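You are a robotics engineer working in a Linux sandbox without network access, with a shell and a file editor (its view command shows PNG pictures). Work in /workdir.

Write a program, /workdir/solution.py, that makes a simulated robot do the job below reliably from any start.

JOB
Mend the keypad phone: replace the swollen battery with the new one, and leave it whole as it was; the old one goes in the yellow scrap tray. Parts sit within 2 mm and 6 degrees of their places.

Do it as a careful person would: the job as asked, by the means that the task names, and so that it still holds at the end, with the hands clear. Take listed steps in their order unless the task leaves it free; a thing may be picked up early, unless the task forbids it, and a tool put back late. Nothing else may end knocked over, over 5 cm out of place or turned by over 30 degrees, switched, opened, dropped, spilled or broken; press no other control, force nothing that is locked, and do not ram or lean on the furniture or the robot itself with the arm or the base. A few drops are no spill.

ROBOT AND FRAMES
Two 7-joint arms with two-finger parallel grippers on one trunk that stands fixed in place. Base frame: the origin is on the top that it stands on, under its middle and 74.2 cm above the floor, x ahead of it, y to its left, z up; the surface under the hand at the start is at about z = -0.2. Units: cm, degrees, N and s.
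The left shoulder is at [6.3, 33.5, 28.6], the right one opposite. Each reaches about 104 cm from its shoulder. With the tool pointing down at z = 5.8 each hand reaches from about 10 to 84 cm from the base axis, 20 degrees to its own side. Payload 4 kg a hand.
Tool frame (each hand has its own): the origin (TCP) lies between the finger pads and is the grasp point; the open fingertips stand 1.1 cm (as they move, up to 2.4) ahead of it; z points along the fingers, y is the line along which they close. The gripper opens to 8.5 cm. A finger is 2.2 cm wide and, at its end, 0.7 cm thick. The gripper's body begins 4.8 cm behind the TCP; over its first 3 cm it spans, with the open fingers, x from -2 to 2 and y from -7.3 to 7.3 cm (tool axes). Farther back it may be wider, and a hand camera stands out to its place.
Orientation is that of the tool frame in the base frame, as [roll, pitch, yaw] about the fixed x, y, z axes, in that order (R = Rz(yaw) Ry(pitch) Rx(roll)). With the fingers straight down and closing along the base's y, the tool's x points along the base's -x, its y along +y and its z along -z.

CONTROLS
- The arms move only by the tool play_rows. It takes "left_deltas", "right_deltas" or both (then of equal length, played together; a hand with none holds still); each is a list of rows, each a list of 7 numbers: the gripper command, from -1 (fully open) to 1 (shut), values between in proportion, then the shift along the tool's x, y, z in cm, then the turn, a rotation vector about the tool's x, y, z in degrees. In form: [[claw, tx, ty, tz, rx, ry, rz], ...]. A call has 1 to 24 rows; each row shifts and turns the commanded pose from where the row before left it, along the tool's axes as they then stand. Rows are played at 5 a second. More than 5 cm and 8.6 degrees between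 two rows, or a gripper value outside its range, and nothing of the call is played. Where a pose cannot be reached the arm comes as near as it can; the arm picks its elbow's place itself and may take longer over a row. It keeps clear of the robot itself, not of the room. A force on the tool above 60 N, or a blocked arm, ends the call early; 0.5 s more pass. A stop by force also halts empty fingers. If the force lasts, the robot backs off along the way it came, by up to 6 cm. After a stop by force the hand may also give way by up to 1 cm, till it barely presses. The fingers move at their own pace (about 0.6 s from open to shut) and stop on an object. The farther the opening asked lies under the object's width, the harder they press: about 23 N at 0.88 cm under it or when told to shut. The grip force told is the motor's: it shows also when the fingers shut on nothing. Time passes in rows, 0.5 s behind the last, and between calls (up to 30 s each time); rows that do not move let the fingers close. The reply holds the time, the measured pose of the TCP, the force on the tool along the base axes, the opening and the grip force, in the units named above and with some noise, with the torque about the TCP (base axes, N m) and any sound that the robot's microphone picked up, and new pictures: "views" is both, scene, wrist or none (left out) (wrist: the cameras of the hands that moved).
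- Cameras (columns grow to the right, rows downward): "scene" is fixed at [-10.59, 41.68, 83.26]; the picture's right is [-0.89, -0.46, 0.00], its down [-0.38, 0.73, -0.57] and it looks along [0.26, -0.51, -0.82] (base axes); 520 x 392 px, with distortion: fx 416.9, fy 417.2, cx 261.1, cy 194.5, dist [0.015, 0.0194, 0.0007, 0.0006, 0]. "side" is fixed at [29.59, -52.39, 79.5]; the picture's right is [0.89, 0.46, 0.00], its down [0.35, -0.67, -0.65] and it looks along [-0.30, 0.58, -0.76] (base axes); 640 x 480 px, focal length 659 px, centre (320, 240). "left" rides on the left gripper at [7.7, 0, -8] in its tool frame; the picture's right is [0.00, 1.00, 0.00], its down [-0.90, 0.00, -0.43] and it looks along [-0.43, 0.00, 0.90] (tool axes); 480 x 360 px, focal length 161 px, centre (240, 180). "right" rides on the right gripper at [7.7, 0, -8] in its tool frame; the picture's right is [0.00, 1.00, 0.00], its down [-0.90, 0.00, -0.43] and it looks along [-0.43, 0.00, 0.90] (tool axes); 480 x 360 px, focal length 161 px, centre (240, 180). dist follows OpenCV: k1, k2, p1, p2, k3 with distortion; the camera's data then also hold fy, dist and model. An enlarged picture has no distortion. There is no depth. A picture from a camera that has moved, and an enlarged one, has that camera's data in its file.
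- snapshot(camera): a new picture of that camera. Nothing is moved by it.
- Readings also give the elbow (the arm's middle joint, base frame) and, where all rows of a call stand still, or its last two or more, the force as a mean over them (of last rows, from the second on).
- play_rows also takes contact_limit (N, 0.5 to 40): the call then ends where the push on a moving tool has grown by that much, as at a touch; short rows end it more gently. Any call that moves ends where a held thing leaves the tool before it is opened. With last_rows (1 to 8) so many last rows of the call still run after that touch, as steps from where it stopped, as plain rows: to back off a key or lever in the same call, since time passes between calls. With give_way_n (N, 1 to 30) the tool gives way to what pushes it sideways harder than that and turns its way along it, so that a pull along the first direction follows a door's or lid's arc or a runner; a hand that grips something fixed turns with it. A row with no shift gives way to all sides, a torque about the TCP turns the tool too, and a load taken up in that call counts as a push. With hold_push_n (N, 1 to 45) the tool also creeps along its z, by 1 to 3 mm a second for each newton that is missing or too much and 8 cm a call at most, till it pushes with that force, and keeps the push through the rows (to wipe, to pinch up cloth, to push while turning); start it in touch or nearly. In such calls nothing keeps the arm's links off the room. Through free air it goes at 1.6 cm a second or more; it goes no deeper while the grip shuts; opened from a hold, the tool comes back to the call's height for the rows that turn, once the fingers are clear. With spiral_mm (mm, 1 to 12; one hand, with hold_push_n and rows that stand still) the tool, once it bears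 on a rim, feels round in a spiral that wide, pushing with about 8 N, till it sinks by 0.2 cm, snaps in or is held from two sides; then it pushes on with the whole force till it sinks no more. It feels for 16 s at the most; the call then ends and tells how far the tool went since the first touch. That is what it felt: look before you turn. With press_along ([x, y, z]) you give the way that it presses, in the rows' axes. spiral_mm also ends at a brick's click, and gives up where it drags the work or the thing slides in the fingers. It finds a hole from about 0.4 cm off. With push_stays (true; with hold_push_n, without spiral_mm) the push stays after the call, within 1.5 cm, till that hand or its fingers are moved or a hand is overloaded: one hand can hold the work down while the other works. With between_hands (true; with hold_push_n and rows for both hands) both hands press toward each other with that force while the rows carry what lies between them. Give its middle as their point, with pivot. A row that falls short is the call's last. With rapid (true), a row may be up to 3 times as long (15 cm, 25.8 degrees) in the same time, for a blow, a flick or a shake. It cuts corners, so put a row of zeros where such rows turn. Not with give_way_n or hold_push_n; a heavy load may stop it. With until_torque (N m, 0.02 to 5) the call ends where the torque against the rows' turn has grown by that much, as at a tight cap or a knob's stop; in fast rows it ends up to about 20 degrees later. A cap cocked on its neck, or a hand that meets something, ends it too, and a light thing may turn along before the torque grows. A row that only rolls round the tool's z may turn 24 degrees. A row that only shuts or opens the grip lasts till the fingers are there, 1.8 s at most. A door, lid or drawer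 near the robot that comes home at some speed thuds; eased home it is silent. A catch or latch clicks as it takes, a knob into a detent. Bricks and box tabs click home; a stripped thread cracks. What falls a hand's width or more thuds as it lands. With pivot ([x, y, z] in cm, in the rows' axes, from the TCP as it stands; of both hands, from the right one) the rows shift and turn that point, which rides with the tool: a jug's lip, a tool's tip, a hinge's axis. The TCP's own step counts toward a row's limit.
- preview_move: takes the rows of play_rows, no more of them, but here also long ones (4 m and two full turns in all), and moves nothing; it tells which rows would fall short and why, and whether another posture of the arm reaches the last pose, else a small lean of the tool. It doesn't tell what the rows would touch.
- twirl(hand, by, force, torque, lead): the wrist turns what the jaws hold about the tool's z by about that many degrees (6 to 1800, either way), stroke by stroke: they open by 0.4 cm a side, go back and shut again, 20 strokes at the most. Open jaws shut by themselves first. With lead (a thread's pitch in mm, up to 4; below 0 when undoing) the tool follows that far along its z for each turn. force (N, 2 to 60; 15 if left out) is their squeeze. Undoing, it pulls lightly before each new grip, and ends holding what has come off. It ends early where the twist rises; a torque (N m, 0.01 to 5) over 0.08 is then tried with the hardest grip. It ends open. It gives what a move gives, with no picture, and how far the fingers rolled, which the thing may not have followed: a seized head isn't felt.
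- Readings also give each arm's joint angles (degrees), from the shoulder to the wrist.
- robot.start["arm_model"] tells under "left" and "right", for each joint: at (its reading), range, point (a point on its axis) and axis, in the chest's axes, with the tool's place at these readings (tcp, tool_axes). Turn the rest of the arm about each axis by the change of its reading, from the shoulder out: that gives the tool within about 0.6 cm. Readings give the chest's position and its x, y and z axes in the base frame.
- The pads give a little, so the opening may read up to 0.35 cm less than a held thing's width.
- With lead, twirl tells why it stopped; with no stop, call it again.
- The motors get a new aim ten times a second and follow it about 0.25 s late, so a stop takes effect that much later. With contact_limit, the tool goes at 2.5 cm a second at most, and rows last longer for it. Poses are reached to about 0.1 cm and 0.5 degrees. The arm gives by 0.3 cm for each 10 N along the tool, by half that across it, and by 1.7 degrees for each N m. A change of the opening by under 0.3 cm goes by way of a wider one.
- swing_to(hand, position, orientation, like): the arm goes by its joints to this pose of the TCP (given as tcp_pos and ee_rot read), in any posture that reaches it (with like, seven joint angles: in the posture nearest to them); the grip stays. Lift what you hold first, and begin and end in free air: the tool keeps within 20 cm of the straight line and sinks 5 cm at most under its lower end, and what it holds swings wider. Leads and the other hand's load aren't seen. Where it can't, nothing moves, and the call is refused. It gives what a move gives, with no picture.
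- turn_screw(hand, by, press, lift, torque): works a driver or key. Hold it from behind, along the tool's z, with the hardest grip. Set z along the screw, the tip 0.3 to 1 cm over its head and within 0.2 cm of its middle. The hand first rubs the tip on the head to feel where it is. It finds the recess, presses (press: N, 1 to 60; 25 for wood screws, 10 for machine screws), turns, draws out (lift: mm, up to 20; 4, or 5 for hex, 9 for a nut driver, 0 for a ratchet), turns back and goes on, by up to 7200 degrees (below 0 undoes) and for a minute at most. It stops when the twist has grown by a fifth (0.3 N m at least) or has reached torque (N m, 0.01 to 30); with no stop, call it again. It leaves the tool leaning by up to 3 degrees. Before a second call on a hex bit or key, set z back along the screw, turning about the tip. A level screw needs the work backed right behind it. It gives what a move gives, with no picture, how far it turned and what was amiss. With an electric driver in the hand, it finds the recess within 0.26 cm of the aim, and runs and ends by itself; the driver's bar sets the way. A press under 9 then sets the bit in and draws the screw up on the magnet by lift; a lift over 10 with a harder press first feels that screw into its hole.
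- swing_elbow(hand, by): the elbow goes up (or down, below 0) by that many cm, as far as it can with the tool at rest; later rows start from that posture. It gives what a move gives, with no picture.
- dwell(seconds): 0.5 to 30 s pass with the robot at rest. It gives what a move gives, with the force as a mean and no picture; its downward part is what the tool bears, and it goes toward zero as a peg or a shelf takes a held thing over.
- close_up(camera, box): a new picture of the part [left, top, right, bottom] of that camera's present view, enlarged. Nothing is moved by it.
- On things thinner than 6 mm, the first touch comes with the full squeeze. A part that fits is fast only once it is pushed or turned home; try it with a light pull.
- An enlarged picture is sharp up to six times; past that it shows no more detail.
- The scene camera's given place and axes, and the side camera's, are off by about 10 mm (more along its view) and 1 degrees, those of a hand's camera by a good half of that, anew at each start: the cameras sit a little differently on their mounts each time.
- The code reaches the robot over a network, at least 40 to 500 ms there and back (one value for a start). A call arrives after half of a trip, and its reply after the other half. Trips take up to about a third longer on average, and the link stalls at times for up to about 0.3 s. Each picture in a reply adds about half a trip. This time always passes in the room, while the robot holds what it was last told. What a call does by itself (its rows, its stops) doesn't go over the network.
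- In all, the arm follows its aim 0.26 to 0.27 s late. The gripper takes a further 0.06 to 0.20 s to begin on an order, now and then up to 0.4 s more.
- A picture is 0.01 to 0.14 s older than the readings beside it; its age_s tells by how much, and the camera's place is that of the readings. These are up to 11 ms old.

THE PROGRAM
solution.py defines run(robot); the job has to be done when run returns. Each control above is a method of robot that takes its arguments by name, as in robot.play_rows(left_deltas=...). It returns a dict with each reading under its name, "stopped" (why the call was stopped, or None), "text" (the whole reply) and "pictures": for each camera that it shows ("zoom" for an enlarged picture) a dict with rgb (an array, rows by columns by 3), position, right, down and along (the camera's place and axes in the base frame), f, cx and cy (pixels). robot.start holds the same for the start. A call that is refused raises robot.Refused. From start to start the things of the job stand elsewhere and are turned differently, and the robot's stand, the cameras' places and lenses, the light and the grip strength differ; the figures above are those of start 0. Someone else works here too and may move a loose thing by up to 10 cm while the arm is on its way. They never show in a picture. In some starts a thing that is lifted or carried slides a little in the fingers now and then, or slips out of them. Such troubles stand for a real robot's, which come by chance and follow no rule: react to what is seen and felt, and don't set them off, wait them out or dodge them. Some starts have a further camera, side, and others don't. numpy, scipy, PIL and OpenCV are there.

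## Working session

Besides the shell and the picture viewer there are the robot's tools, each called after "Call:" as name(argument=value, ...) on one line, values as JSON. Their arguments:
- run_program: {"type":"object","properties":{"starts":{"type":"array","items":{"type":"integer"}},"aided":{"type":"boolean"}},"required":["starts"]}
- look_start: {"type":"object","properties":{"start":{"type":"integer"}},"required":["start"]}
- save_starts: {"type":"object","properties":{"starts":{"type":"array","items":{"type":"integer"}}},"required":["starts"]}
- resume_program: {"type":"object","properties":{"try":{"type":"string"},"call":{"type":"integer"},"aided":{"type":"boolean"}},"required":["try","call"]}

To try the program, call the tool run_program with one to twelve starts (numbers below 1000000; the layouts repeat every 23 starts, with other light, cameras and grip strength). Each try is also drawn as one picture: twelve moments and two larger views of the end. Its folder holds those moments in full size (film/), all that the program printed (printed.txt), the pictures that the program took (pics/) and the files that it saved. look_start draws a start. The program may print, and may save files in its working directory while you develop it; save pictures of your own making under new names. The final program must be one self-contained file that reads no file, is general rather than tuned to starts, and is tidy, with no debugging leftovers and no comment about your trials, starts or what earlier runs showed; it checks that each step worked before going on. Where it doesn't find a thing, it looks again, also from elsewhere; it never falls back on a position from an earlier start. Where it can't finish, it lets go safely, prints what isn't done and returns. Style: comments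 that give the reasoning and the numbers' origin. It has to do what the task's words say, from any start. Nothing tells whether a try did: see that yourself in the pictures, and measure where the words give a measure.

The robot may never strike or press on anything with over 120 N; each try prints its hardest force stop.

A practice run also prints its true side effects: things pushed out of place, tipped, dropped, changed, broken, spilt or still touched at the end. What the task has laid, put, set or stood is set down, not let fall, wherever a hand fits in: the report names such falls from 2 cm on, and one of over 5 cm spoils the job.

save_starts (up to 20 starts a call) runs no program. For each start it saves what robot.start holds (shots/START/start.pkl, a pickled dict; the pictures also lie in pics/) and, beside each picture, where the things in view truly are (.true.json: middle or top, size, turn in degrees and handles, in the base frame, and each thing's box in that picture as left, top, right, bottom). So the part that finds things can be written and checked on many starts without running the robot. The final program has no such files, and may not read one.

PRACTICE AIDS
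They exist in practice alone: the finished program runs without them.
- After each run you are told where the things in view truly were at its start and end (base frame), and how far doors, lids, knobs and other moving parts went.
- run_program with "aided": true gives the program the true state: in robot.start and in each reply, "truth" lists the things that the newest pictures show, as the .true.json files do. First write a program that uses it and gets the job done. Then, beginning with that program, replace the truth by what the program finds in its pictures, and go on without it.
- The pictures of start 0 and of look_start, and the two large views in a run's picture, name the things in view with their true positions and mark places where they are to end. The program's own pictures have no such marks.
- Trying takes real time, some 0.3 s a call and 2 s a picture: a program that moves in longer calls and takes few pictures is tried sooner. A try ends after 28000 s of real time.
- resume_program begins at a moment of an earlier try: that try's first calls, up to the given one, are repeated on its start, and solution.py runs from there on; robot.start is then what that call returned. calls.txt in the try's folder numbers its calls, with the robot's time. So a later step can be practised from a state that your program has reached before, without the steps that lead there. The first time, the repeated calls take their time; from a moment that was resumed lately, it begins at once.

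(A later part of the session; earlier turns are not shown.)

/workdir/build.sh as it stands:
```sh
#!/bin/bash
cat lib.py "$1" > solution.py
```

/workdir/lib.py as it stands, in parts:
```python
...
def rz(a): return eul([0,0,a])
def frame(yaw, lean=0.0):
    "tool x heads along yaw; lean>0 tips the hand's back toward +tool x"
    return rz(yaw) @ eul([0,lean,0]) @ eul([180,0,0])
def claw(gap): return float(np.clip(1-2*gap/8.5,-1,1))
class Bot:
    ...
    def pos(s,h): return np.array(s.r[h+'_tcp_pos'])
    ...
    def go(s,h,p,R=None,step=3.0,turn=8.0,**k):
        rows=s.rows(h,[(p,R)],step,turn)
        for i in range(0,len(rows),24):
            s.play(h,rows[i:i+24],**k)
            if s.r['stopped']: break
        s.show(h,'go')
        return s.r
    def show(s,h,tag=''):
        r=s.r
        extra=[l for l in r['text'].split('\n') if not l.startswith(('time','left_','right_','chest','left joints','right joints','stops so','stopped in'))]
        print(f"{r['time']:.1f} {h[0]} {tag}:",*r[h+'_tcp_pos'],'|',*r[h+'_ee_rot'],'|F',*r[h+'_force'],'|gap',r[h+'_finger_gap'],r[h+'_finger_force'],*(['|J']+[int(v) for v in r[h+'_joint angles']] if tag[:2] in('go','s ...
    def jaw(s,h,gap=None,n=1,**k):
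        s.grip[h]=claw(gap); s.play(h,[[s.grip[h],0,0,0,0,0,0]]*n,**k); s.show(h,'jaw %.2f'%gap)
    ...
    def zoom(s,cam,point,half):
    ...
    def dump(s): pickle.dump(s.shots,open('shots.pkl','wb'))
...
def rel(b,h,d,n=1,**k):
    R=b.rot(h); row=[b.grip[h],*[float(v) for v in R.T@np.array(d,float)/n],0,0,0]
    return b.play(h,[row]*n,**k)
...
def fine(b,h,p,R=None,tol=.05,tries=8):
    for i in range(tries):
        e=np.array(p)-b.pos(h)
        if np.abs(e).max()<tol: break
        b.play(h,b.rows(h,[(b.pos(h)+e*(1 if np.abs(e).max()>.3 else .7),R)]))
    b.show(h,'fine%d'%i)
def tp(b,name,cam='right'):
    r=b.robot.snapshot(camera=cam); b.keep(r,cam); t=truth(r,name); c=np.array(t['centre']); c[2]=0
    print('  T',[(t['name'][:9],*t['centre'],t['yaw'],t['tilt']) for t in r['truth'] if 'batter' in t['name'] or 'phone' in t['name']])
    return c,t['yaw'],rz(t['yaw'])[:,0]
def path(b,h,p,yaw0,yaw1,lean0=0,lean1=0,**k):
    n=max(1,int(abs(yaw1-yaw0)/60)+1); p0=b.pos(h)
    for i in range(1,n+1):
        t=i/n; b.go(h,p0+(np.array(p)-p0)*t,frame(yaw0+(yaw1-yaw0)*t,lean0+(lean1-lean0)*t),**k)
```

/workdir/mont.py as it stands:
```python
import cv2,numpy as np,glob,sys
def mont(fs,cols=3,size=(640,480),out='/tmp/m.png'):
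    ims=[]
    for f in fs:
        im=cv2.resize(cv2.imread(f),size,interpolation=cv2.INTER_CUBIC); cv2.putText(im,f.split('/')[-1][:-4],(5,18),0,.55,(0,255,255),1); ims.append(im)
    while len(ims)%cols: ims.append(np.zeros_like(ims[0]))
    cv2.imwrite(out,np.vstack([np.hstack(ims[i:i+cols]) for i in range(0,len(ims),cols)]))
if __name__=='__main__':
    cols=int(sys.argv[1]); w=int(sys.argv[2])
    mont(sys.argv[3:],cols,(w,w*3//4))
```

View /tmp/m.png

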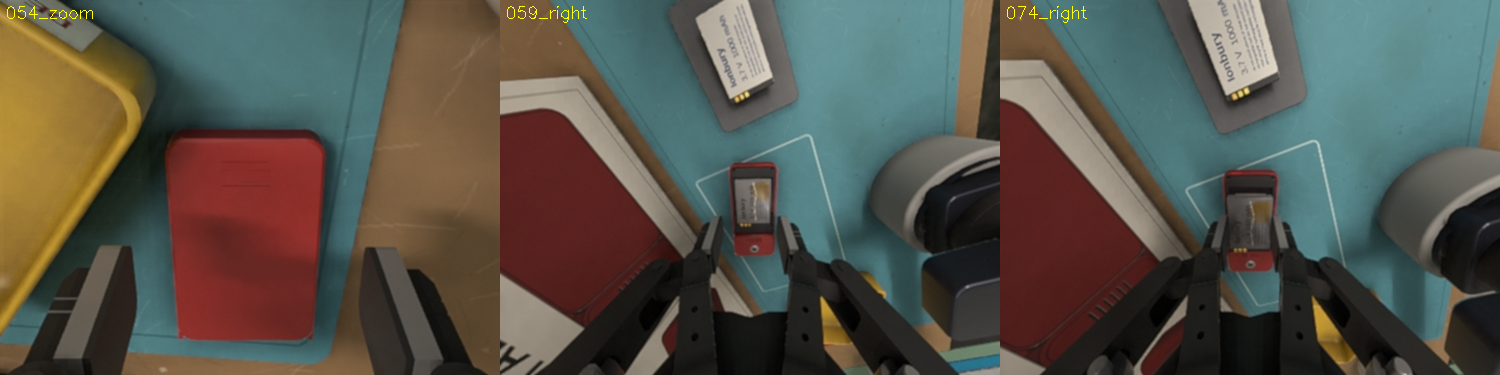

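```bash
cd /workdir; cat > e12.py <<'E'
def run(robot):
    b=Bot(robot); b.grip['right']=claw(2.5); b.grip['left']=claw(.3)
    b.go('right',b.pos('right')+Z*2)
    path(b,'right',[13.3,14,6.8],-112,-125)
    b.go('right',[13.3,14,3.4]); b.go('right',[13.3,14,1.5],step=.1,contact_limit=3)
    b.jaw('right',4.4); b.go('right',[13.3,14,12]); tp(b,'battery cover'); b.zoom('right',[13.3,14,.5],9)
    path(b,'right',[18,-3,10],-125,-125);b.zoom('right',[16.7,-4.1,1],6.5)
    path(b,'right',[28,-20,28],-125,-170); b.go('right',[32,-32,28])
    b.jaw('left',4.6)
    path(b,'left',[18,5,20],-20,-90); b.go('left',[12.5,-17,8]); b.zoom('left',[12.5,-17,1.5],5)
    c,yaw,ax=tp(b,'new battery','left'); R=frame(yaw)
    fine(b,'left',c+Z*3.6,R,.06)
    b.jaw('left',2.5,2); b.zoom('left',c+Z*1.8,4)
    rel(b,'left',[0,0,1.5]); 
    c,yaw,ax=tp(b,'red keypad phone','left'); R=frame(yaw)
    b.go('left',c+ax*1.45+Z*5,R); fine(b,'left',c+ax*1.45+Z*4.3,R,.04);  b.zoom('left',c+Z*1.8,6); tp(b,'new battery','left')
    b.dump()
E
./build.sh e12.py
```

```text
(no output)
```

Call:
resume_program(try="runs/015_start2", call=60, aided=true)

```text
start 2: the program ran to its end; ended at 123 s after 33 calls; force stops 0; side effects: kp new is still touched; picture: runs/016_start2/film.png
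truly, at the start (base frame, cm): red keypad phone middle [17.2, -2.8, 0.9], turned -110.0 degrees; new battery middle [12.5, -17.0, 1.5], turned -90.0 degrees; battery cover middle [16.7, -4.3, 1.3], turned -110.0 degrees; scrap top [13.3, 14.0, 0.4], turned -120.0 degrees; leaflet middle [34.1, 0.0, 13.1], turned -90.0 degrees; enamel mug middle [37.0, -31.0, 3.8], turned -125.0 degrees; yellow scrap tray middle [13.3, 14.0, 1.5], turned -120.0 degrees
truly, at the end (base frame, cm): red keypad phone middle [16.7, -4.2, 0.9], turned -112.0 degrees; new battery middle [16.2, -5.5, 2.1], turned -112.0 degrees; battery cover middle [17.5, 24.4, 0.4], turned -174.0 degrees; swollen battery middle [13.4, 13.9, 0.7], turned -125.0 degrees; scrap top [13.3, 14.0, 0.4], turned -120.0 degrees; leaflet middle [34.1, 0.0, 13.1], turned -90.0 degrees; yellow scrap tray middle [13.3, 14.0, 1.5], turned -120.0 degrees; enamel mug middle [37.0, -31.0, 3.8], turned -125.0 degrees; bench supply middle [12.9, -51.5, 6.6], turned -90.0 degrees
0.5 |gap 3.43 32.4 |J 49 27 -26 132 28 25 148 
87.2 r go: 13.25 13.93 6.42 | -179.9 0.1 -124.8 |F -0.4 -0.1 -0.4 |gap 3.43 32.8 |J 66 42 -23 98 22 43 134 
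88.3 r go: 13.37 14.02 3.52 | -179.9 0.1 -124.8 |F -0.3 -0.4 -0.7 |gap 3.43 32.0 |J 67 45 -21 99 24 40 133 
91.2 r go: 13.44 14.0 2.74 | 180.0 0.2 -124.8 |F 0.4 0.7 0.6 |gap 3.43 32.6 |J 67 46 -21 99 25 38 132 stopped in row 11 (right hand): the force on the tool changed by as much as was asked; the commanded pose now lies on the row's line, as far along as 
92.4 r jaw 4.40: 13.47 13.99 2.75 | -179.7 0.0 -124.8 |F -0.5 0.0 -0.2 |gap 4.38 0.0 
93.9 r go: 13.31 14.01 11.99 | -179.8 0.2 -124.9 |F 1.0 -0.3 -0.6 |gap 4.38 0.1 |J 63 37 -27 95 21 52 135 
  T [('red keypa', 16.7, -4.2, 0.9, -112.0, 0), ('new batte', 12.5, -17.0, 1.5, -90.0, 0), ('battery c', 17.5, 24.4, 0.4, -174.0, 0), ('swollen b', 13.4, 13.9, 0.7, -125.0, 0)]
96.5 r go: 17.8 -2.98 10.19 | -179.8 0.2 -124.8 |F -0.3 -0.8 0.5 |gap 4.38 0.0 |J 46 24 -28 125 21 34 144 
99.3 r go: 28.12 -20.05 27.87 | 180.0 0.0 -170.4 |F 0.2 -0.3 0.0 |gap 4.38 0.1 |J 13 -4 -15 116 -1 68 161 
101.8 r go: 31.96 -31.84 27.93 | -179.9 -0.1 -170.2 |F -0.9 0.2 -0.1 |gap 4.38 0.0 |J 65 -10 54 117 9 69 175 
103.2 l jaw 4.60: 26.98 29.87 27.99 | -179.7 0.2 -20.3 |F -0.1 0.0 0.3 |gap 4.59 0.0 
105.0 l go: 22.28 17.26 24.01 | 179.9 0.0 -55.0 |F -0.4 0.2 0.2 |gap 4.59 0.0 |J 37 -6 -5 125 0 60 12 
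106.8 l go: 18.13 5.08 19.83 | 180.0 0.0 -89.8 |F -0.1 -0.4 0.1 |gap 4.59 0.0 |J 49 8 -18 119 3 51 19 
109.3 l go: 12.56 -16.86 8.13 | -179.9 0.3 -89.9 |F -1.1 -0.7 -0.1 |gap 4.59 0.1 |J 73 41 -14 91 13 48 -3 
  T [('red keypa', 16.7, -4.2, 0.9, -112.0, 0), ('new batte', 12.5, -17.0, 1.5, -90.0, 0), ('battery c', 17.5, 24.4, 0.4, -174.0, 0), ('swollen b', 13.4, 13.9, 0.7, -125.0, 0)]
112.0 l fine2: 12.51 -17.02 3.62 | -179.9 -0.2 -90.2 |F -0.9 0.1 0.3 |gap 4.59 0.0 
114.0 l jaw 2.50: 12.52 -17.0 3.61 | -179.9 -0.2 -90.1 |F 0.1 -0.2 0.3 |gap 3.41 32.3 
  T [('red keypa', 16.7, -4.2, 0.9, -112.0, 0), ('new batte', 12.5, -17.0, 3.0, -90.0, 1), ('battery c', 17.5, 24.4, 0.4, -174.0, 0), ('swollen b', 13.4, 13.9, 0.7, -125.0, 0)]
117.2 l go: 16.2 -5.59 4.97 | 179.9 0.2 -112.1 |F -0.5 -1.4 0.0 |gap 3.41 32.7 |J 61 37 -19 114 22 32 16 
122.7 l fine6: 16.12 -5.52 4.28 | -179.8 0.0 -112.2 |F 0.8 0.0 0.6 |gap 3.41 32.6 
  T [('red keypa', 16.7, -4.2, 0.9, -112.0, 0), ('new batte', 16.2, -5.5, 2.1, -112.0, 1), ('battery c', 17.5, 24.4, 0.4, -174.0, 0), ('swollen b', 13.4, 13.9, 0.7, -125.0, 0)]
```

```bash
cd /workdir; d=$(ls -d runs/* | tail -1); echo $d; sed -n 1,8p $d/printed.txt | cut -c1-170; tail -n 2 $d/calls.txt;  python3 mont.py 3 600 $(ls $d/pics/*zoom.png | tail -n 5)
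```

```text
runs/016_start2
85.0 r go: 16.16 -5.46 6.74 | 179.8 0.0 -112.0 |F -0.7 -0.8 0.5 |gap 3.43 32.4 |J 49 27 -26 132 28 25 148 
87.2 r go: 13.25 13.93 6.42 | -179.9 0.1 -124.8 |F -0.4 -0.1 -0.4 |gap 3.43 32.8 |J 66 42 -23 98 22 43 134 
88.3 r go: 13.37 14.02 3.52 | -179.9 0.1 -124.8 |F -0.3 -0.4 -0.7 |gap 3.43 32.0 |J 67 45 -21 99 24 40 133 
91.2 r go: 13.44 14.0 2.74 | 180.0 0.2 -124.8 |F 0.4 0.7 0.6 |gap 3.43 32.6 |J 67 46 -21 99 25 38 132 stopped in row 11 (right hand): the force on the tool changed by as 
92.4 r jaw 4.40: 13.47 13.99 2.75 | -179.7 0.0 -124.8 |F -0.5 0.0 -0.2 |gap 4.38 0.0 
93.9 r go: 13.31 14.01 11.99 | -179.8 0.2 -124.9 |F 1.0 -0.3 -0.6 |gap 4.38 0.1 |J 63 37 -27 95 21 52 135 
  T [('red keypa', 16.7, -4.2, 0.9, -112.0, 0), ('new batte', 12.5, -17.0, 1.5, -90.0, 0), ('battery c', 17.5, 24.4, 0.4, -174.0, 0), ('swollen b', 13.4, 13.9, 0.7, -125.
96.5 r go: 17.8 -2.98 10.19 | -179.8 0.2 -124.8 |F -0.3 -0.8 0.5 |gap 4.38 0.0 |J 46 24 -28 125 21 34 144 
92 122.9 s close_up
93 123.3 s snapshot
```

View /tmp/m.png

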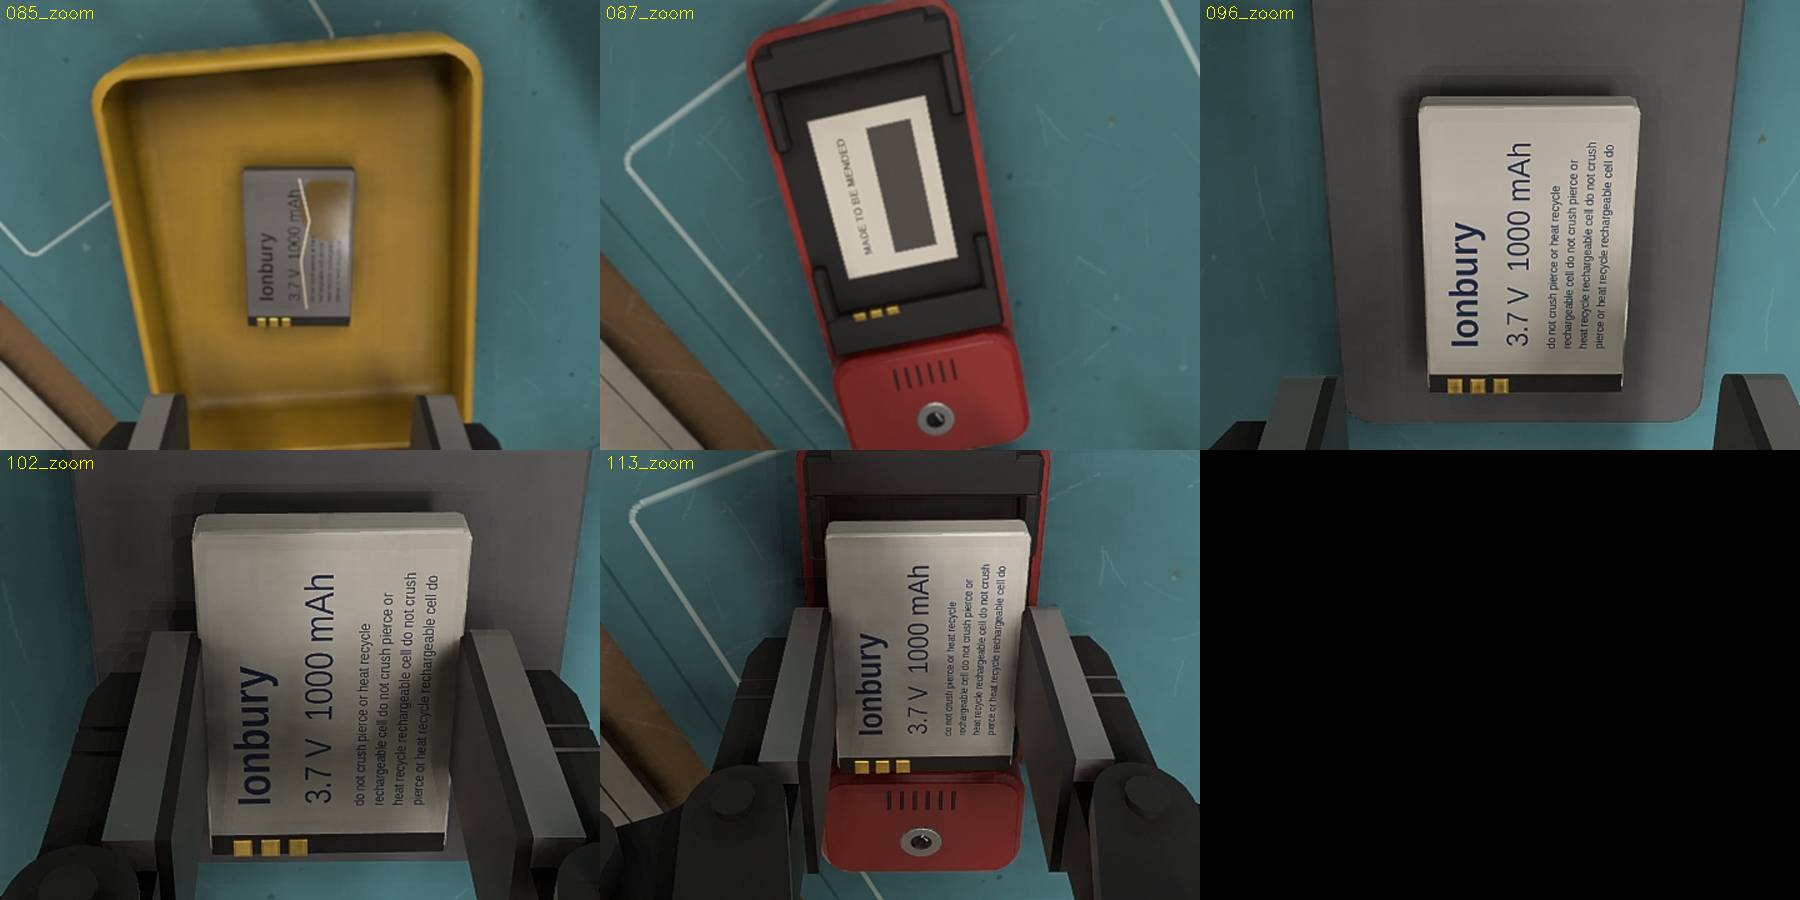

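```bash
cd /workdir; cat > e13.py <<'E'
def run(robot):
    b=Bot(robot); b.grip['right']=claw(4.4); b.grip['left']=claw(2.5)
    show=b.show
    for off in([0,0],[.1,0],[-.1,0],[.2,0],[0,.1],[0,.2],[.35,0]):
        c,yaw,ax=tp(b,'red keypad phone','left'); R=frame(yaw)
        p=c+ax*1.4+rz(yaw)@[*off,0]
        b.show=lambda *a:0
        fine(b,'left',p+Z*4.0,R,.04)
        b.go('left',p+Z*2.8,R,step=.1,contact_limit=6)
        b.show=show; b.show('left',str(off)+str(np.round(rz(yaw).T@(b.pos('left')-c),2)))
        rel(b,'left',[0,0,4.3-b.pos('left')[2]],3)
    c,yaw,ax=tp(b,'red keypad phone','left')
E
sed -i "s/(r\['stopped'\] or '')\[:150\]/(r['stopped'] or '').replace('the force on the tool changed by as much as was asked','touch').split('; the comm')[0][:150]/" lib.py
sed -i "s/if 'batter' in t\['name'\] or 'phone' in t\['name'\]\])$/if ('batter' in t['name'] or 'phone' in t['name']) and abs(t['centre'][1]-c[1])<8])/" lib.py
./build.sh e13.py
```

```text
(no output)
```

Call:
resume_program(try="runs/016_start2", call=91, aided=true)

```text
start 2: the program ran to its end; ended at 194 s after 66 calls; force stops 0; side effects: kp new is still touched; picture: runs/017_start2/film.png
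truly, at the start (base frame, cm): red keypad phone middle [17.2, -2.8, 0.9], turned -110.0 degrees; new battery middle [12.5, -17.0, 1.5], turned -90.0 degrees; battery cover middle [16.7, -4.3, 1.3], turned -110.0 degrees; scrap top [13.3, 14.0, 0.4], turned -120.0 degrees; leaflet middle [34.1, 0.0, 13.1], turned -90.0 degrees; enamel mug middle [37.0, -31.0, 3.8], turned -125.0 degrees; yellow scrap tray middle [13.3, 14.0, 1.5], turned -120.0 degrees
truly, at the end (base frame, cm): red keypad phone middle [17.0, -4.1, 0.9], turned -112.0 degrees; new battery middle [16.4, -5.4, 2.2], turned -112.0 degrees; battery cover middle [17.5, 24.4, 0.4], turned -174.0 degrees; swollen battery middle [13.4, 13.9, 0.7], turned -125.0 degrees; scrap top [13.3, 14.0, 0.4], turned -120.0 degrees; leaflet middle [34.1, 0.0, 13.1], turned -90.0 degrees; yellow scrap tray middle [13.3, 14.0, 1.5], turned -120.0 degrees; enamel mug middle [37.0, -31.0, 3.8], turned -125.0 degrees; bench supply middle [12.9, -51.5, 6.6], turned -90.0 degrees
  T [('red keypa', 16.7, -4.2, 0.9, -112.0, 0), ('new batte', 16.2, -5.4, 2.1, -112.0, 1)]
133.4 l [0, 0][1.4  0.01 3.37]: 16.19 -5.5 3.37 | 179.5 -0.1 -112.1 |F -0.3 -0.5 1.2 |gap 3.37 31.6 stopped in row 11 (left hand): touch
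  T [('red keypa', 16.8, -4.0, 0.9, -112.0, 0), ('new batte', 16.2, -5.5, 2.1, -112.0, 0)]
139.9 l [0.1, 0][1.59 0.01 3.39]: 16.21 -5.48 3.39 | 179.8 0.1 -111.7 |F 1.1 0.2 0.9 |gap 3.37 32.6 stopped in row 10 (left hand): touch
  T [('red keypa', 16.8, -4.0, 0.9, -112.0, 0), ('new batte', 16.2, -5.4, 2.2, -112.0, 1)]
151.3 l [-0.1, 0][ 1.33 -0.09  3.74]: 16.22 -5.2 3.74 | -179.9 0.0 -112.2 |F 0.1 0.8 0.7 |gap 3.37 32.7 stopped in row 7 (left hand): touch
  T [('red keypa', 16.8, -4.0, 0.9, -112.0, 0), ('new batte', 16.2, -5.2, 2.2, -112.0, 1)]
160.6 l [0.2, 0][1.57 0.09 3.37]: 16.29 -5.49 3.37 | -179.9 -0.1 -112.2 |F 0.2 0.6 1.3 |gap 3.37 32.0 stopped in row 12 (left hand): touch
  T [('red keypa', 16.9, -4.1, 0.9, -112.0, 0), ('new batte', 16.3, -5.4, 2.2, -112.0, 1)]
169.7 l [0, 0.1][1.36 0.03 3.36]: 16.42 -5.37 3.36 | 179.9 -0.3 -111.7 |F 0.5 -0.3 0.1 |gap 3.37 32.1 stopped in row 10 (left hand): touch
  T [('red keypa', 17.0, -3.9, 0.9, -112.0, 0), ('new batte', 16.4, -5.4, 2.2, -112.0, 0)]
180.7 l [0, 0.2][1.39 0.3  3.73]: 16.76 -5.3 3.73 | -179.7 0.0 -111.7 |F -0.4 0.0 0.4 |gap 3.37 31.7 stopped in row 6 (left hand): touch
  T [('red keypa', 17.0, -3.9, 0.9, -112.0, 0), ('new batte', 16.8, -5.3, 2.1, -112.0, 1)]
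192.7 l [0.35, 0][1.74 0.04 3.38]: 16.38 -5.53 3.38 | -179.8 0.0 -112.3 |F -1.2 0.5 0.9 |gap 3.37 32.2 stopped in row 11 (left hand): touch
  T [('red keypa', 17.0, -4.1, 0.9, -112.0, 0), ('new batte', 16.4, -5.4, 2.2, -112.0, 1)]
```

```bash
cd /workdir; cat > e14.py <<'E'
def run(robot):
    b=Bot(robot); b.grip['right']=claw(4.4); b.grip['left']=claw(2.5)
    c,yaw,ax=tp(b,'red keypad phone','left'); R=frame(yaw)
    p=c+ax*1.4
    fine(b,'left',p+Z*4.0,R,.04)
    b.go('left',p+Z*2.8,R,step=.1,contact_limit=6)
    for i in range(4):
        rel(b,'left',[0,0,-.1]); b.show('left','press')
    rel(b,'left',[0,0,.4]); b.show('left','back'); 
    rel(b,'left',[0,0,.4]); b.show('left','pull'); tp(b,'red keypad phone','left')
    b.go('left',p+Z*2.8,R,step=.1,contact_limit=6)
    b.jaw('left',4.2); rel(b,'left',[0,0,3]); tp(b,'red keypad phone','left'); b.zoom('left',c+Z,6)
    b.go('left',[18,5,20]); path(b,'left',[30,34,30],-112,-90)
    b.go('right',[22,-5,20],frame(-175)); b.go('right',[19,22,7]); b.jaw('right',5.6)
    c,yaw,ax=tp(b,'battery cover'); R=frame(yaw)
    fine(b,'right',c+Z*2.4,R,.06); b.jaw('right',3.6,2); rel(b,'right',[0,0,4]);
    path(b,'right',[16,-5.5,6.5],-175,-112)
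    c,yaw,ax=tp(b,'red keypad phone'); R=frame(yaw); p=c+ax*1.6
    fine(b,'right',p+Z*4.3,R,.04); b.zoom('right',c+Z*1.7,6); tp(b,'red keypad phone')
    b.dump()
E
./build.sh e14.py
```

```text
(no output)
```

Call:
resume_program(try="runs/016_start2", call=91, aided=true)

```text
start 2: the program ran to its end; ended at 170 s after 41 calls; force stops 0; side effects: kp door is still touched; picture: runs/018_start2/film.png
truly, at the start (base frame, cm): red keypad phone middle [17.2, -2.8, 0.9], turned -110.0 degrees; new battery middle [12.5, -17.0, 1.5], turned -90.0 degrees; battery cover middle [16.7, -4.3, 1.3], turned -110.0 degrees; scrap top [13.3, 14.0, 0.4], turned -120.0 degrees; leaflet middle [34.1, 0.0, 13.1], turned -90.0 degrees; enamel mug middle [37.0, -31.0, 3.8], turned -125.0 degrees; yellow scrap tray middle [13.3, 14.0, 1.5], turned -120.0 degrees
truly, at the end (base frame, cm): red keypad phone middle [16.8, -4.1, 0.9], turned -112.0 degrees; new battery middle [16.3, -5.5, 1.2], turned -112.0 degrees; battery cover middle [16.2, -5.5, 2.4], turned -112.0 degrees; swollen battery middle [13.4, 13.9, 0.7], turned -125.0 degrees; scrap top [13.3, 14.0, 0.4], turned -120.0 degrees; leaflet middle [34.1, 0.0, 13.1], turned -90.0 degrees; yellow scrap tray middle [13.3, 14.0, 1.5], turned -120.0 degrees; enamel mug middle [37.0, -31.0, 3.8], turned -125.0 degrees; sticky notes middle [35.0, 48.0, 0.3], turned -73.0 degrees; back shell middle [4.2, 57.5, 1.4], turned -90.0 degrees
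 -4.2, 0.9, -112.0, 0), ('new batte', 16.2, -5.4, 2.1, -112.0, 1)]
125.9 l fine3: 16.16 -5.46 4.01 | -180.0 -0.1 -112.2 |F -0.5 -0.2 -0.4 |gap 3.37 32.4 
128.8 l go: 16.16 -5.56 3.37 | 179.9 -0.1 -112.2 |F -0.3 0.6 1.4 |gap 3.37 32.5 |J 62 38 -18 114 23 29 15 stopped in row 11 (left hand): touch
129.7 l press: 16.16 -5.58 3.36 | 179.9 -0.2 -112.2 |F -1.1 -0.5 2.6 |gap 3.37 32.9 
130.6 l press: 16.16 -5.59 3.35 | 179.9 -0.2 -112.2 |F 0.1 1.5 4.8 |gap 3.37 32.7 
131.6 l press: 16.17 -5.6 3.35 | 179.8 -0.2 -112.2 |F 1.3 1.1 7.6 |gap 3.37 32.2 
132.5 l press: 16.17 -5.61 3.35 | 179.8 -0.2 -112.2 |F 0.1 0.4 7.1 |gap 3.37 31.8 
133.4 l back: 16.12 -5.52 3.37 | 179.9 -0.2 -112.1 |F -0.8 -0.2 -0.5 |gap 3.37 31.9 
134.3 l pull: 16.16 -5.53 3.8 | 180.0 -0.1 -112.2 |F -0.5 0.2 -0.6 |gap 3.37 32.4 
  T [('red keypa', 16.7, -4.1, 0.9, -112.0, 0), ('new batte', 16.2, -5.5, 1.6, -112.0, 1)]
137.0 l go: 16.26 -5.56 3.38 | 179.9 -0.1 -112.0 |F 0.3 0.3 0.4 |gap 3.37 32.4 |J 62 38 -18 114 23 29 15 stopped in row 9 (left hand): touch
138.5 l jaw 4.20: 16.25 -5.58 3.38 | -179.7 0.2 -112.0 |F 0.7 0.4 0.6 |gap 4.21 0.1 
  T [('red keypa', 16.8, -4.1, 0.9, -112.0, 0), ('new batte', 16.3, -5.5, 1.2, -112.0, 0)]
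142.0 l go: 17.95 4.88 20.08 | -179.6 0.1 -112.0 |F 0.2 0.3 0.5 |gap 4.21 0.1 |J 40 9 -29 119 6 52 37 
145.3 l go: 30.06 34.15 29.89 | 179.8 -0.3 -89.8 |F -0.4 -0.4 1.0 |gap 4.21 0.0 |J 7 -8 9 115 1 72 91 
148.1 r go: 21.93 -4.86 20.18 | -179.9 0.1 -175.0 |F -0.8 -0.3 0.4 |gap 4.43 0.1 |J 84 10 27 117 -5 53 131 
151.1 r go: 18.92 21.78 6.95 | -179.8 0.0 -174.9 |F -0.1 0.0 0.0 |gap 4.43 0.0 |J 87 48 20 79 -18 55 121 
152.3 r jaw 5.60: 18.96 21.75 6.96 | -179.9 0.0 -175.0 |F -1.0 0.2 0.2 |gap 5.61 0.1 
  T [('battery c', 17.5, 24.4, 0.4, -174.0, 0)]
156.4 r fine4: 17.56 24.4 2.37 | -179.7 0.0 -174.1 |F 0.1 -0.6 -0.8 |gap 5.61 0.1 
157.7 r jaw 3.60: 17.47 24.37 2.36 | -179.7 0.0 -174.1 |F 0.4 -0.3 -0.4 |gap 4.62 30.4 
160.3 r go: 16.91 9.45 6.3 | 179.8 -0.3 -143.4 |F -0.2 -0.6 -0.2 |gap 4.62 30.1 |J 82 36 10 107 -11 37 151 
162.2 r go: 15.86 -5.37 6.54 | -179.9 -0.1 -112.2 |F -0.4 0.6 0.5 |gap 4.62 30.3 |J 58 26 -15 132 17 22 159 
  T [('red keypa', 16.8, -4.1, 0.9, -112.0, 0), ('new batte', 16.3, -5.5, 1.2, -112.0, 0), ('battery c', 15.8, -5.3, 4.6, -112.0, 0)]
169.3 r fine7: 16.2 -5.55 4.32 | -180.0 0.1 -111.9 |F 0.2 -0.5 -0.6 |gap 4.62 30.4 
  T [('red keypa', 16.8, -4.1, 0.9, -112.0, 0), ('new batte', 16.3, -5.5, 1.2, -112.0, 0), ('battery c', 16.2, -5.5, 2.4, -112.0, 0)]
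```

```bash
cd /workdir; d=$(ls -d runs/* | tail -1); echo $d; sed -n 1,12p $d/printed.txt | cut -c1-170; tail -n 3 $d/calls.txt;  python3 mont.py 3 600 $(ls $d/pics/*zoom.png | tail -n 2)
```

```text
runs/018_start2
  T [('red keypa', 16.7, -4.2, 0.9, -112.0, 0), ('new batte', 16.2, -5.4, 2.1, -112.0, 1)]
125.9 l fine3: 16.16 -5.46 4.01 | -180.0 -0.1 -112.2 |F -0.5 -0.2 -0.4 |gap 3.37 32.4 
128.8 l go: 16.16 -5.56 3.37 | 179.9 -0.1 -112.2 |F -0.3 0.6 1.4 |gap 3.37 32.5 |J 62 38 -18 114 23 29 15 stopped in row 11 (left hand): touch
129.7 l press: 16.16 -5.58 3.36 | 179.9 -0.2 -112.2 |F -1.1 -0.5 2.6 |gap 3.37 32.9 
130.6 l press: 16.16 -5.59 3.35 | 179.9 -0.2 -112.2 |F 0.1 1.5 4.8 |gap 3.37 32.7 
131.6 l press: 16.17 -5.6 3.35 | 179.8 -0.2 -112.2 |F 1.3 1.1 7.6 |gap 3.37 32.2 
132.5 l press: 16.17 -5.61 3.35 | 179.8 -0.2 -112.2 |F 0.1 0.4 7.1 |gap 3.37 31.8 
133.4 l back: 16.12 -5.52 3.37 | 179.9 -0.2 -112.1 |F -0.8 -0.2 -0.5 |gap 3.37 31.9 
134.3 l pull: 16.16 -5.53 3.8 | 180.0 -0.1 -112.2 |F -0.5 0.2 -0.6 |gap 3.37 32.4 
  T [('red keypa', 16.7, -4.1, 0.9, -112.0, 0), ('new batte', 16.2, -5.5, 1.6, -112.0, 1)]
137.0 l go: 16.26 -5.56 3.38 | 179.9 -0.1 -112.0 |F 0.3 0.3 0.4 |gap 3.37 32.4 |J 62 38 -18 114 23 29 15 stopped in row 9 (left hand): touch
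138.5 l jaw 4.20: 16.25 -5.58 3.38 | -179.7 0.2 -112.0 |F 0.7 0.4 0.6 |gap 4.21 0.1 
130 169.3 s play_rows
131 169.5 s close_up
132 169.8 s snapshot
```

View /tmp/m.png

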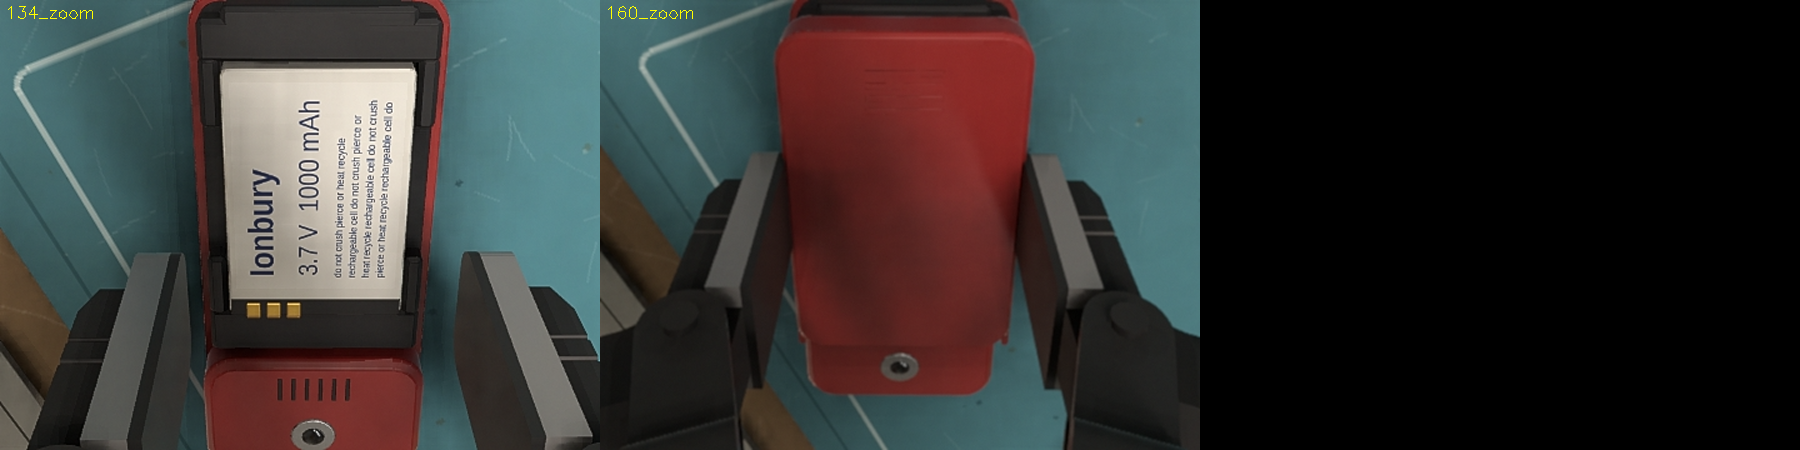

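```bash
cd /workdir; ls; cat lib.py; cat build.sh; ls runs
```

```text
build.sh
e1.py
e10.py
e11.py
e12.py
e13.py
e14.py
e2.py
e3.py
e4.py
e5.py
e6.py
e7.py
e8.py
e9.py
geo.py
kin.py
lib.py
mont.py
opt.py
pics
runs
shots
solution.py
start0
tri.py
import numpy as np, cv2, pickle
from scipy.spatial.transform import Rotation as Rot
np.set_printoptions(precision=3, suppress=True)
def eul(e): return Rot.from_euler('xyz', e, degrees=True).as_matrix()
def rz(a): return eul([0,0,a])
def frame(yaw, lean=0.0):
    "tool x heads along yaw; lean>0 tips the hand's back toward +tool x"
    return rz(yaw) @ eul([0,lean,0]) @ eul([180,0,0])
def claw(gap): return float(np.clip(1-2*gap/8.5,-1,1))
class Bot:
    def __init__(s, robot):
        s.robot=robot; s.r=robot.start; s.grip={'left':-1.,'right':-1.}; s.shots=[]
        for h in s.grip:
            s.grip[h]=claw(s.r[h+'_finger_gap']) if s.r[h+'_finger_force']<3 else 1.0
    def pos(s,h): return np.array(s.r[h+'_tcp_pos'])
    def rot(s,h): return eul(s.r[h+'_ee_rot'])
    def rows(s,h,way,step=3.0,turn=8.0):
        p,R=s.pos(h),s.rot(h); out=[]
        for q,Q in way:
            q=np.array(q,float)
            if Q is None: Q=R
            rv=Rot.from_matrix(R.T@Q).as_rotvec(degrees=True)
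            n=max(1,int(np.ceil(max(np.linalg.norm(q-p)/step,np.linalg.norm(rv)/turn))))
            d=(q-p)/n
            for i in range(n):
                out.append([s.grip[h],*(R.T@d),*(rv/n)]); R=R@Rot.from_rotvec(rv/n,degrees=True).as_matrix()
            p=q
        return [[float(v) for v in r] for r in out]
    def play(s,h,rows,**k):
        s.r=s.robot.play_rows(**{h+'_deltas':rows},**k); return s.r
    def go(s,h,p,R=None,step=3.0,turn=8.0,**k):
        rows=s.rows(h,[(p,R)],step,turn)
        for i in range(0,len(rows),24):
            s.play(h,rows[i:i+24],**k)
            if s.r['stopped']: break
        s.show(h,'go')
        return s.r
    def show(s,h,tag=''):
        r=s.r
        extra=[l for l in r['text'].split('\n') if not l.startswith(('time','left_','right_','chest','left joints','right joints','stops so','stopped in'))]
        print(f"{r['time']:.1f} {h[0]} {tag}:",*r[h+'_tcp_pos'],'|',*r[h+'_ee_rot'],'|F',*r[h+'_force'],'|gap',r[h+'_finger_gap'],r[h+'_finger_force'],*(['|J']+[int(v) for v in r[h+'_joint angles']] if tag[:2] in('go','sw') else []),(r['stopped'] or '').replace('the force on the tool changed by as much as was asked','touch').split('; the comm')[0][:150],*extra)
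    def jaw(s,h,gap=None,n=1,**k):
        s.grip[h]=claw(gap); s.play(h,[[s.grip[h],0,0,0,0,0,0]]*n,**k); s.show(h,'jaw %.2f'%gap)
    def snap(s,cam):
        r=s.robot.snapshot(camera=cam); s.keep(r,cam); return r
    def keep(s,r,cam):
        s.shots.append(dict(cam=cam,pic=list(r['pictures'].values())[0],state={k:v for k,v in s.r.items() if k not in('pictures','text')},truth=r.get('truth')))
    def zoom(s,cam,point,half):
        "enlarged picture round a point, half = half width in cm"
        if cam in('left','right'):
            R=s.rot(cam); c=dict(position=s.pos(cam)+R@[7.7,0,-8],right=R@[0,1,0],down=R@[-.902,0,-.431],along=R@[-.431,0,.902],f=160.8,cx=240,cy=180); W,H=480,360
        else:
            c=s.robot.start['pictures'][cam] if cam in s.robot.start['pictures'] else s.cams[cam]; H,W=c['rgb'].shape[:2]
        d=np.array(point)-c['position']; z=d@c['along']
        u=c['cx']+c['f']*(d@c['right'])/z; v=c['cy']+c['f']*(d@c['down'])/z; hw=min(W/2,c['f']*half/z); hh=hw*H/W
        u=np.clip(u,hw,W-hw); v=np.clip(v,hh,H-hh)
        r=s.robot.close_up(camera=cam,box=[int(u-hw),int(v-hh),int(u+hw),int(v+hh)]); s.keep(r,cam); return r
    def dump(s): pickle.dump(s.shots,open('shots.pkl','wb'))
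def truth(r,name):
    t=r['truth']
    if isinstance(t,dict): t=t.get('things',t)
    for x in t:
        if x['name']==name: return x
def frame2(yaw, head=0.0, lean=0.0):
    "tool x heads along yaw, then the hand's back is tipped by lean toward head"
    return Rot.from_rotvec(rz(head+90)[:,0]*lean,degrees=True).as_matrix()@frame(yaw)
def fk(m,q,chest=np.array([0,0,28.58])):
    R=np.eye(3); t=np.zeros(3); pts=[]; axs=[]
    for i in range(7):
        p=R@np.array(m['point'][i])+t; a=R@np.array(m['axis'][i]); a/=np.linalg.norm(a)
        pts.append(p+chest); axs.append(a)
        Q=Rot.from_rotvec(a*np.radians(q[i]-m['at'][i])).as_matrix()
        R=Q@R; t=Q@(t-p)+p
    return R@np.array(m['tcp'])+t+chest, R@np.array(m['tool_axes']).T, np.array(pts), np.array(axs)
def ik(m,p,R,q0,j3=0.0):
    q=np.array(q0,float)
    for it in range(100):
        P,Q,pts,ax=fk(m,q)
        e=np.r_[p-P,30*Rot.from_matrix(R@Q.T).as_rotvec(),10*np.radians(j3-q[2])]
        J=np.vstack([np.cross(ax,P-pts).T,30*ax.T,[0,0,10,0,0,0,0]])
        d=np.degrees(np.linalg.solve(J.T@J+1*np.eye(7),J.T@e)); q+=d*min(1,20/np.abs(d).max())
        if np.abs(d).max()<.01: break
    return (q+180)%360-180, np.linalg.norm(e)
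def like(robot_start,h,p,R,j3=0.0):
    m=robot_start['arm_model'][h]; w=np.array(p)-31*R[:,2]-[6,33 if h=='left' else -33,0]
    az=np.degrees(np.arctan2(w[1],w[0])); yaw=np.degrees(np.arctan2(R[1,0],R[0,0])); sg=-1 if h=='left' else 1
    return ik(m,np.array(p,float),R,[sg*az,20,0,100,0,60,sg*(yaw-az)],j3)
def swing(b,h,p,R,j3=0.0):
    q,e=like(b.robot.start,h,p,R,j3); print('like',q,e)
    b.r=b.robot.swing_to(hand=h,position=[float(v) for v in p],orientation=[float(v) for v in Rot.from_matrix(R).as_euler('xyz',degrees=True)],like=[float(v) for v in np.clip(q,-170,170)]); b.show(h,'swing')
def rel(b,h,d,n=1,**k):
    R=b.rot(h); row=[b.grip[h],*[float(v) for v in R.T@np.array(d,float)/n],0,0,0]
    return b.play(h,[row]*n,**k)
def tr(r):
    return [(t['name'][:12],t['centre'],t['yaw'],t['tilt'],t['size']) for t in r['truth'] if 'batter' in t['name'] or 'phone' in t['name']]
Z=np.array([0,0,1.])
def tip(gap): return float(np.interp(gap,[0,2,3.4,4.57,5.58,7,8.5],[2.4,2.41,2.33,2.17,1.97,1.6,1.1]))
def fine(b,h,p,R=None,tol=.05,tries=8):
    for i in range(tries):
        e=np.array(p)-b.pos(h)
        if np.abs(e).max()<tol: break
        b.play(h,b.rows(h,[(b.pos(h)+e*(1 if np.abs(e).max()>.3 else .7),R)]))
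    b.show(h,'fine%d'%i)
def tp(b,name,cam='right'):
    r=b.robot.snapshot(camera=cam); b.keep(r,cam); t=truth(r,name); c=np.array(t['centre']); c[2]=0
    print('  T',[(t['name'][:9],*t['centre'],t['yaw'],t['tilt']) for t in r['truth'] if ('batter' in t['name'] or 'phone' in t['name']) and abs(t['centre'][1]-c[1])<8])
    return c,t['yaw'],rz(t['yaw'])[:,0]
def path(b,h,p,yaw0,yaw1,lean0=0,lean1=0,**k):
    n=max(1,int(abs(yaw1-yaw0)/60)+1); p0=b.pos(h)
    for i in range(1,n+1):
        t=i/n; b.go(h,p0+(np.array(p)-p0)*t,frame(yaw0+(yaw1-yaw0)*t,lean0+(lean1-lean0)*t),**k)
#!/bin/bash
cat lib.py "$1" > solution.py
003_start0
004_start1
005_start1
006_start3
007_start3
008_start3
009_start3
010_start3
011_start2
012_start2
013_start1
014_start2
015_start2
016_start2
017_start2
018_start2
```

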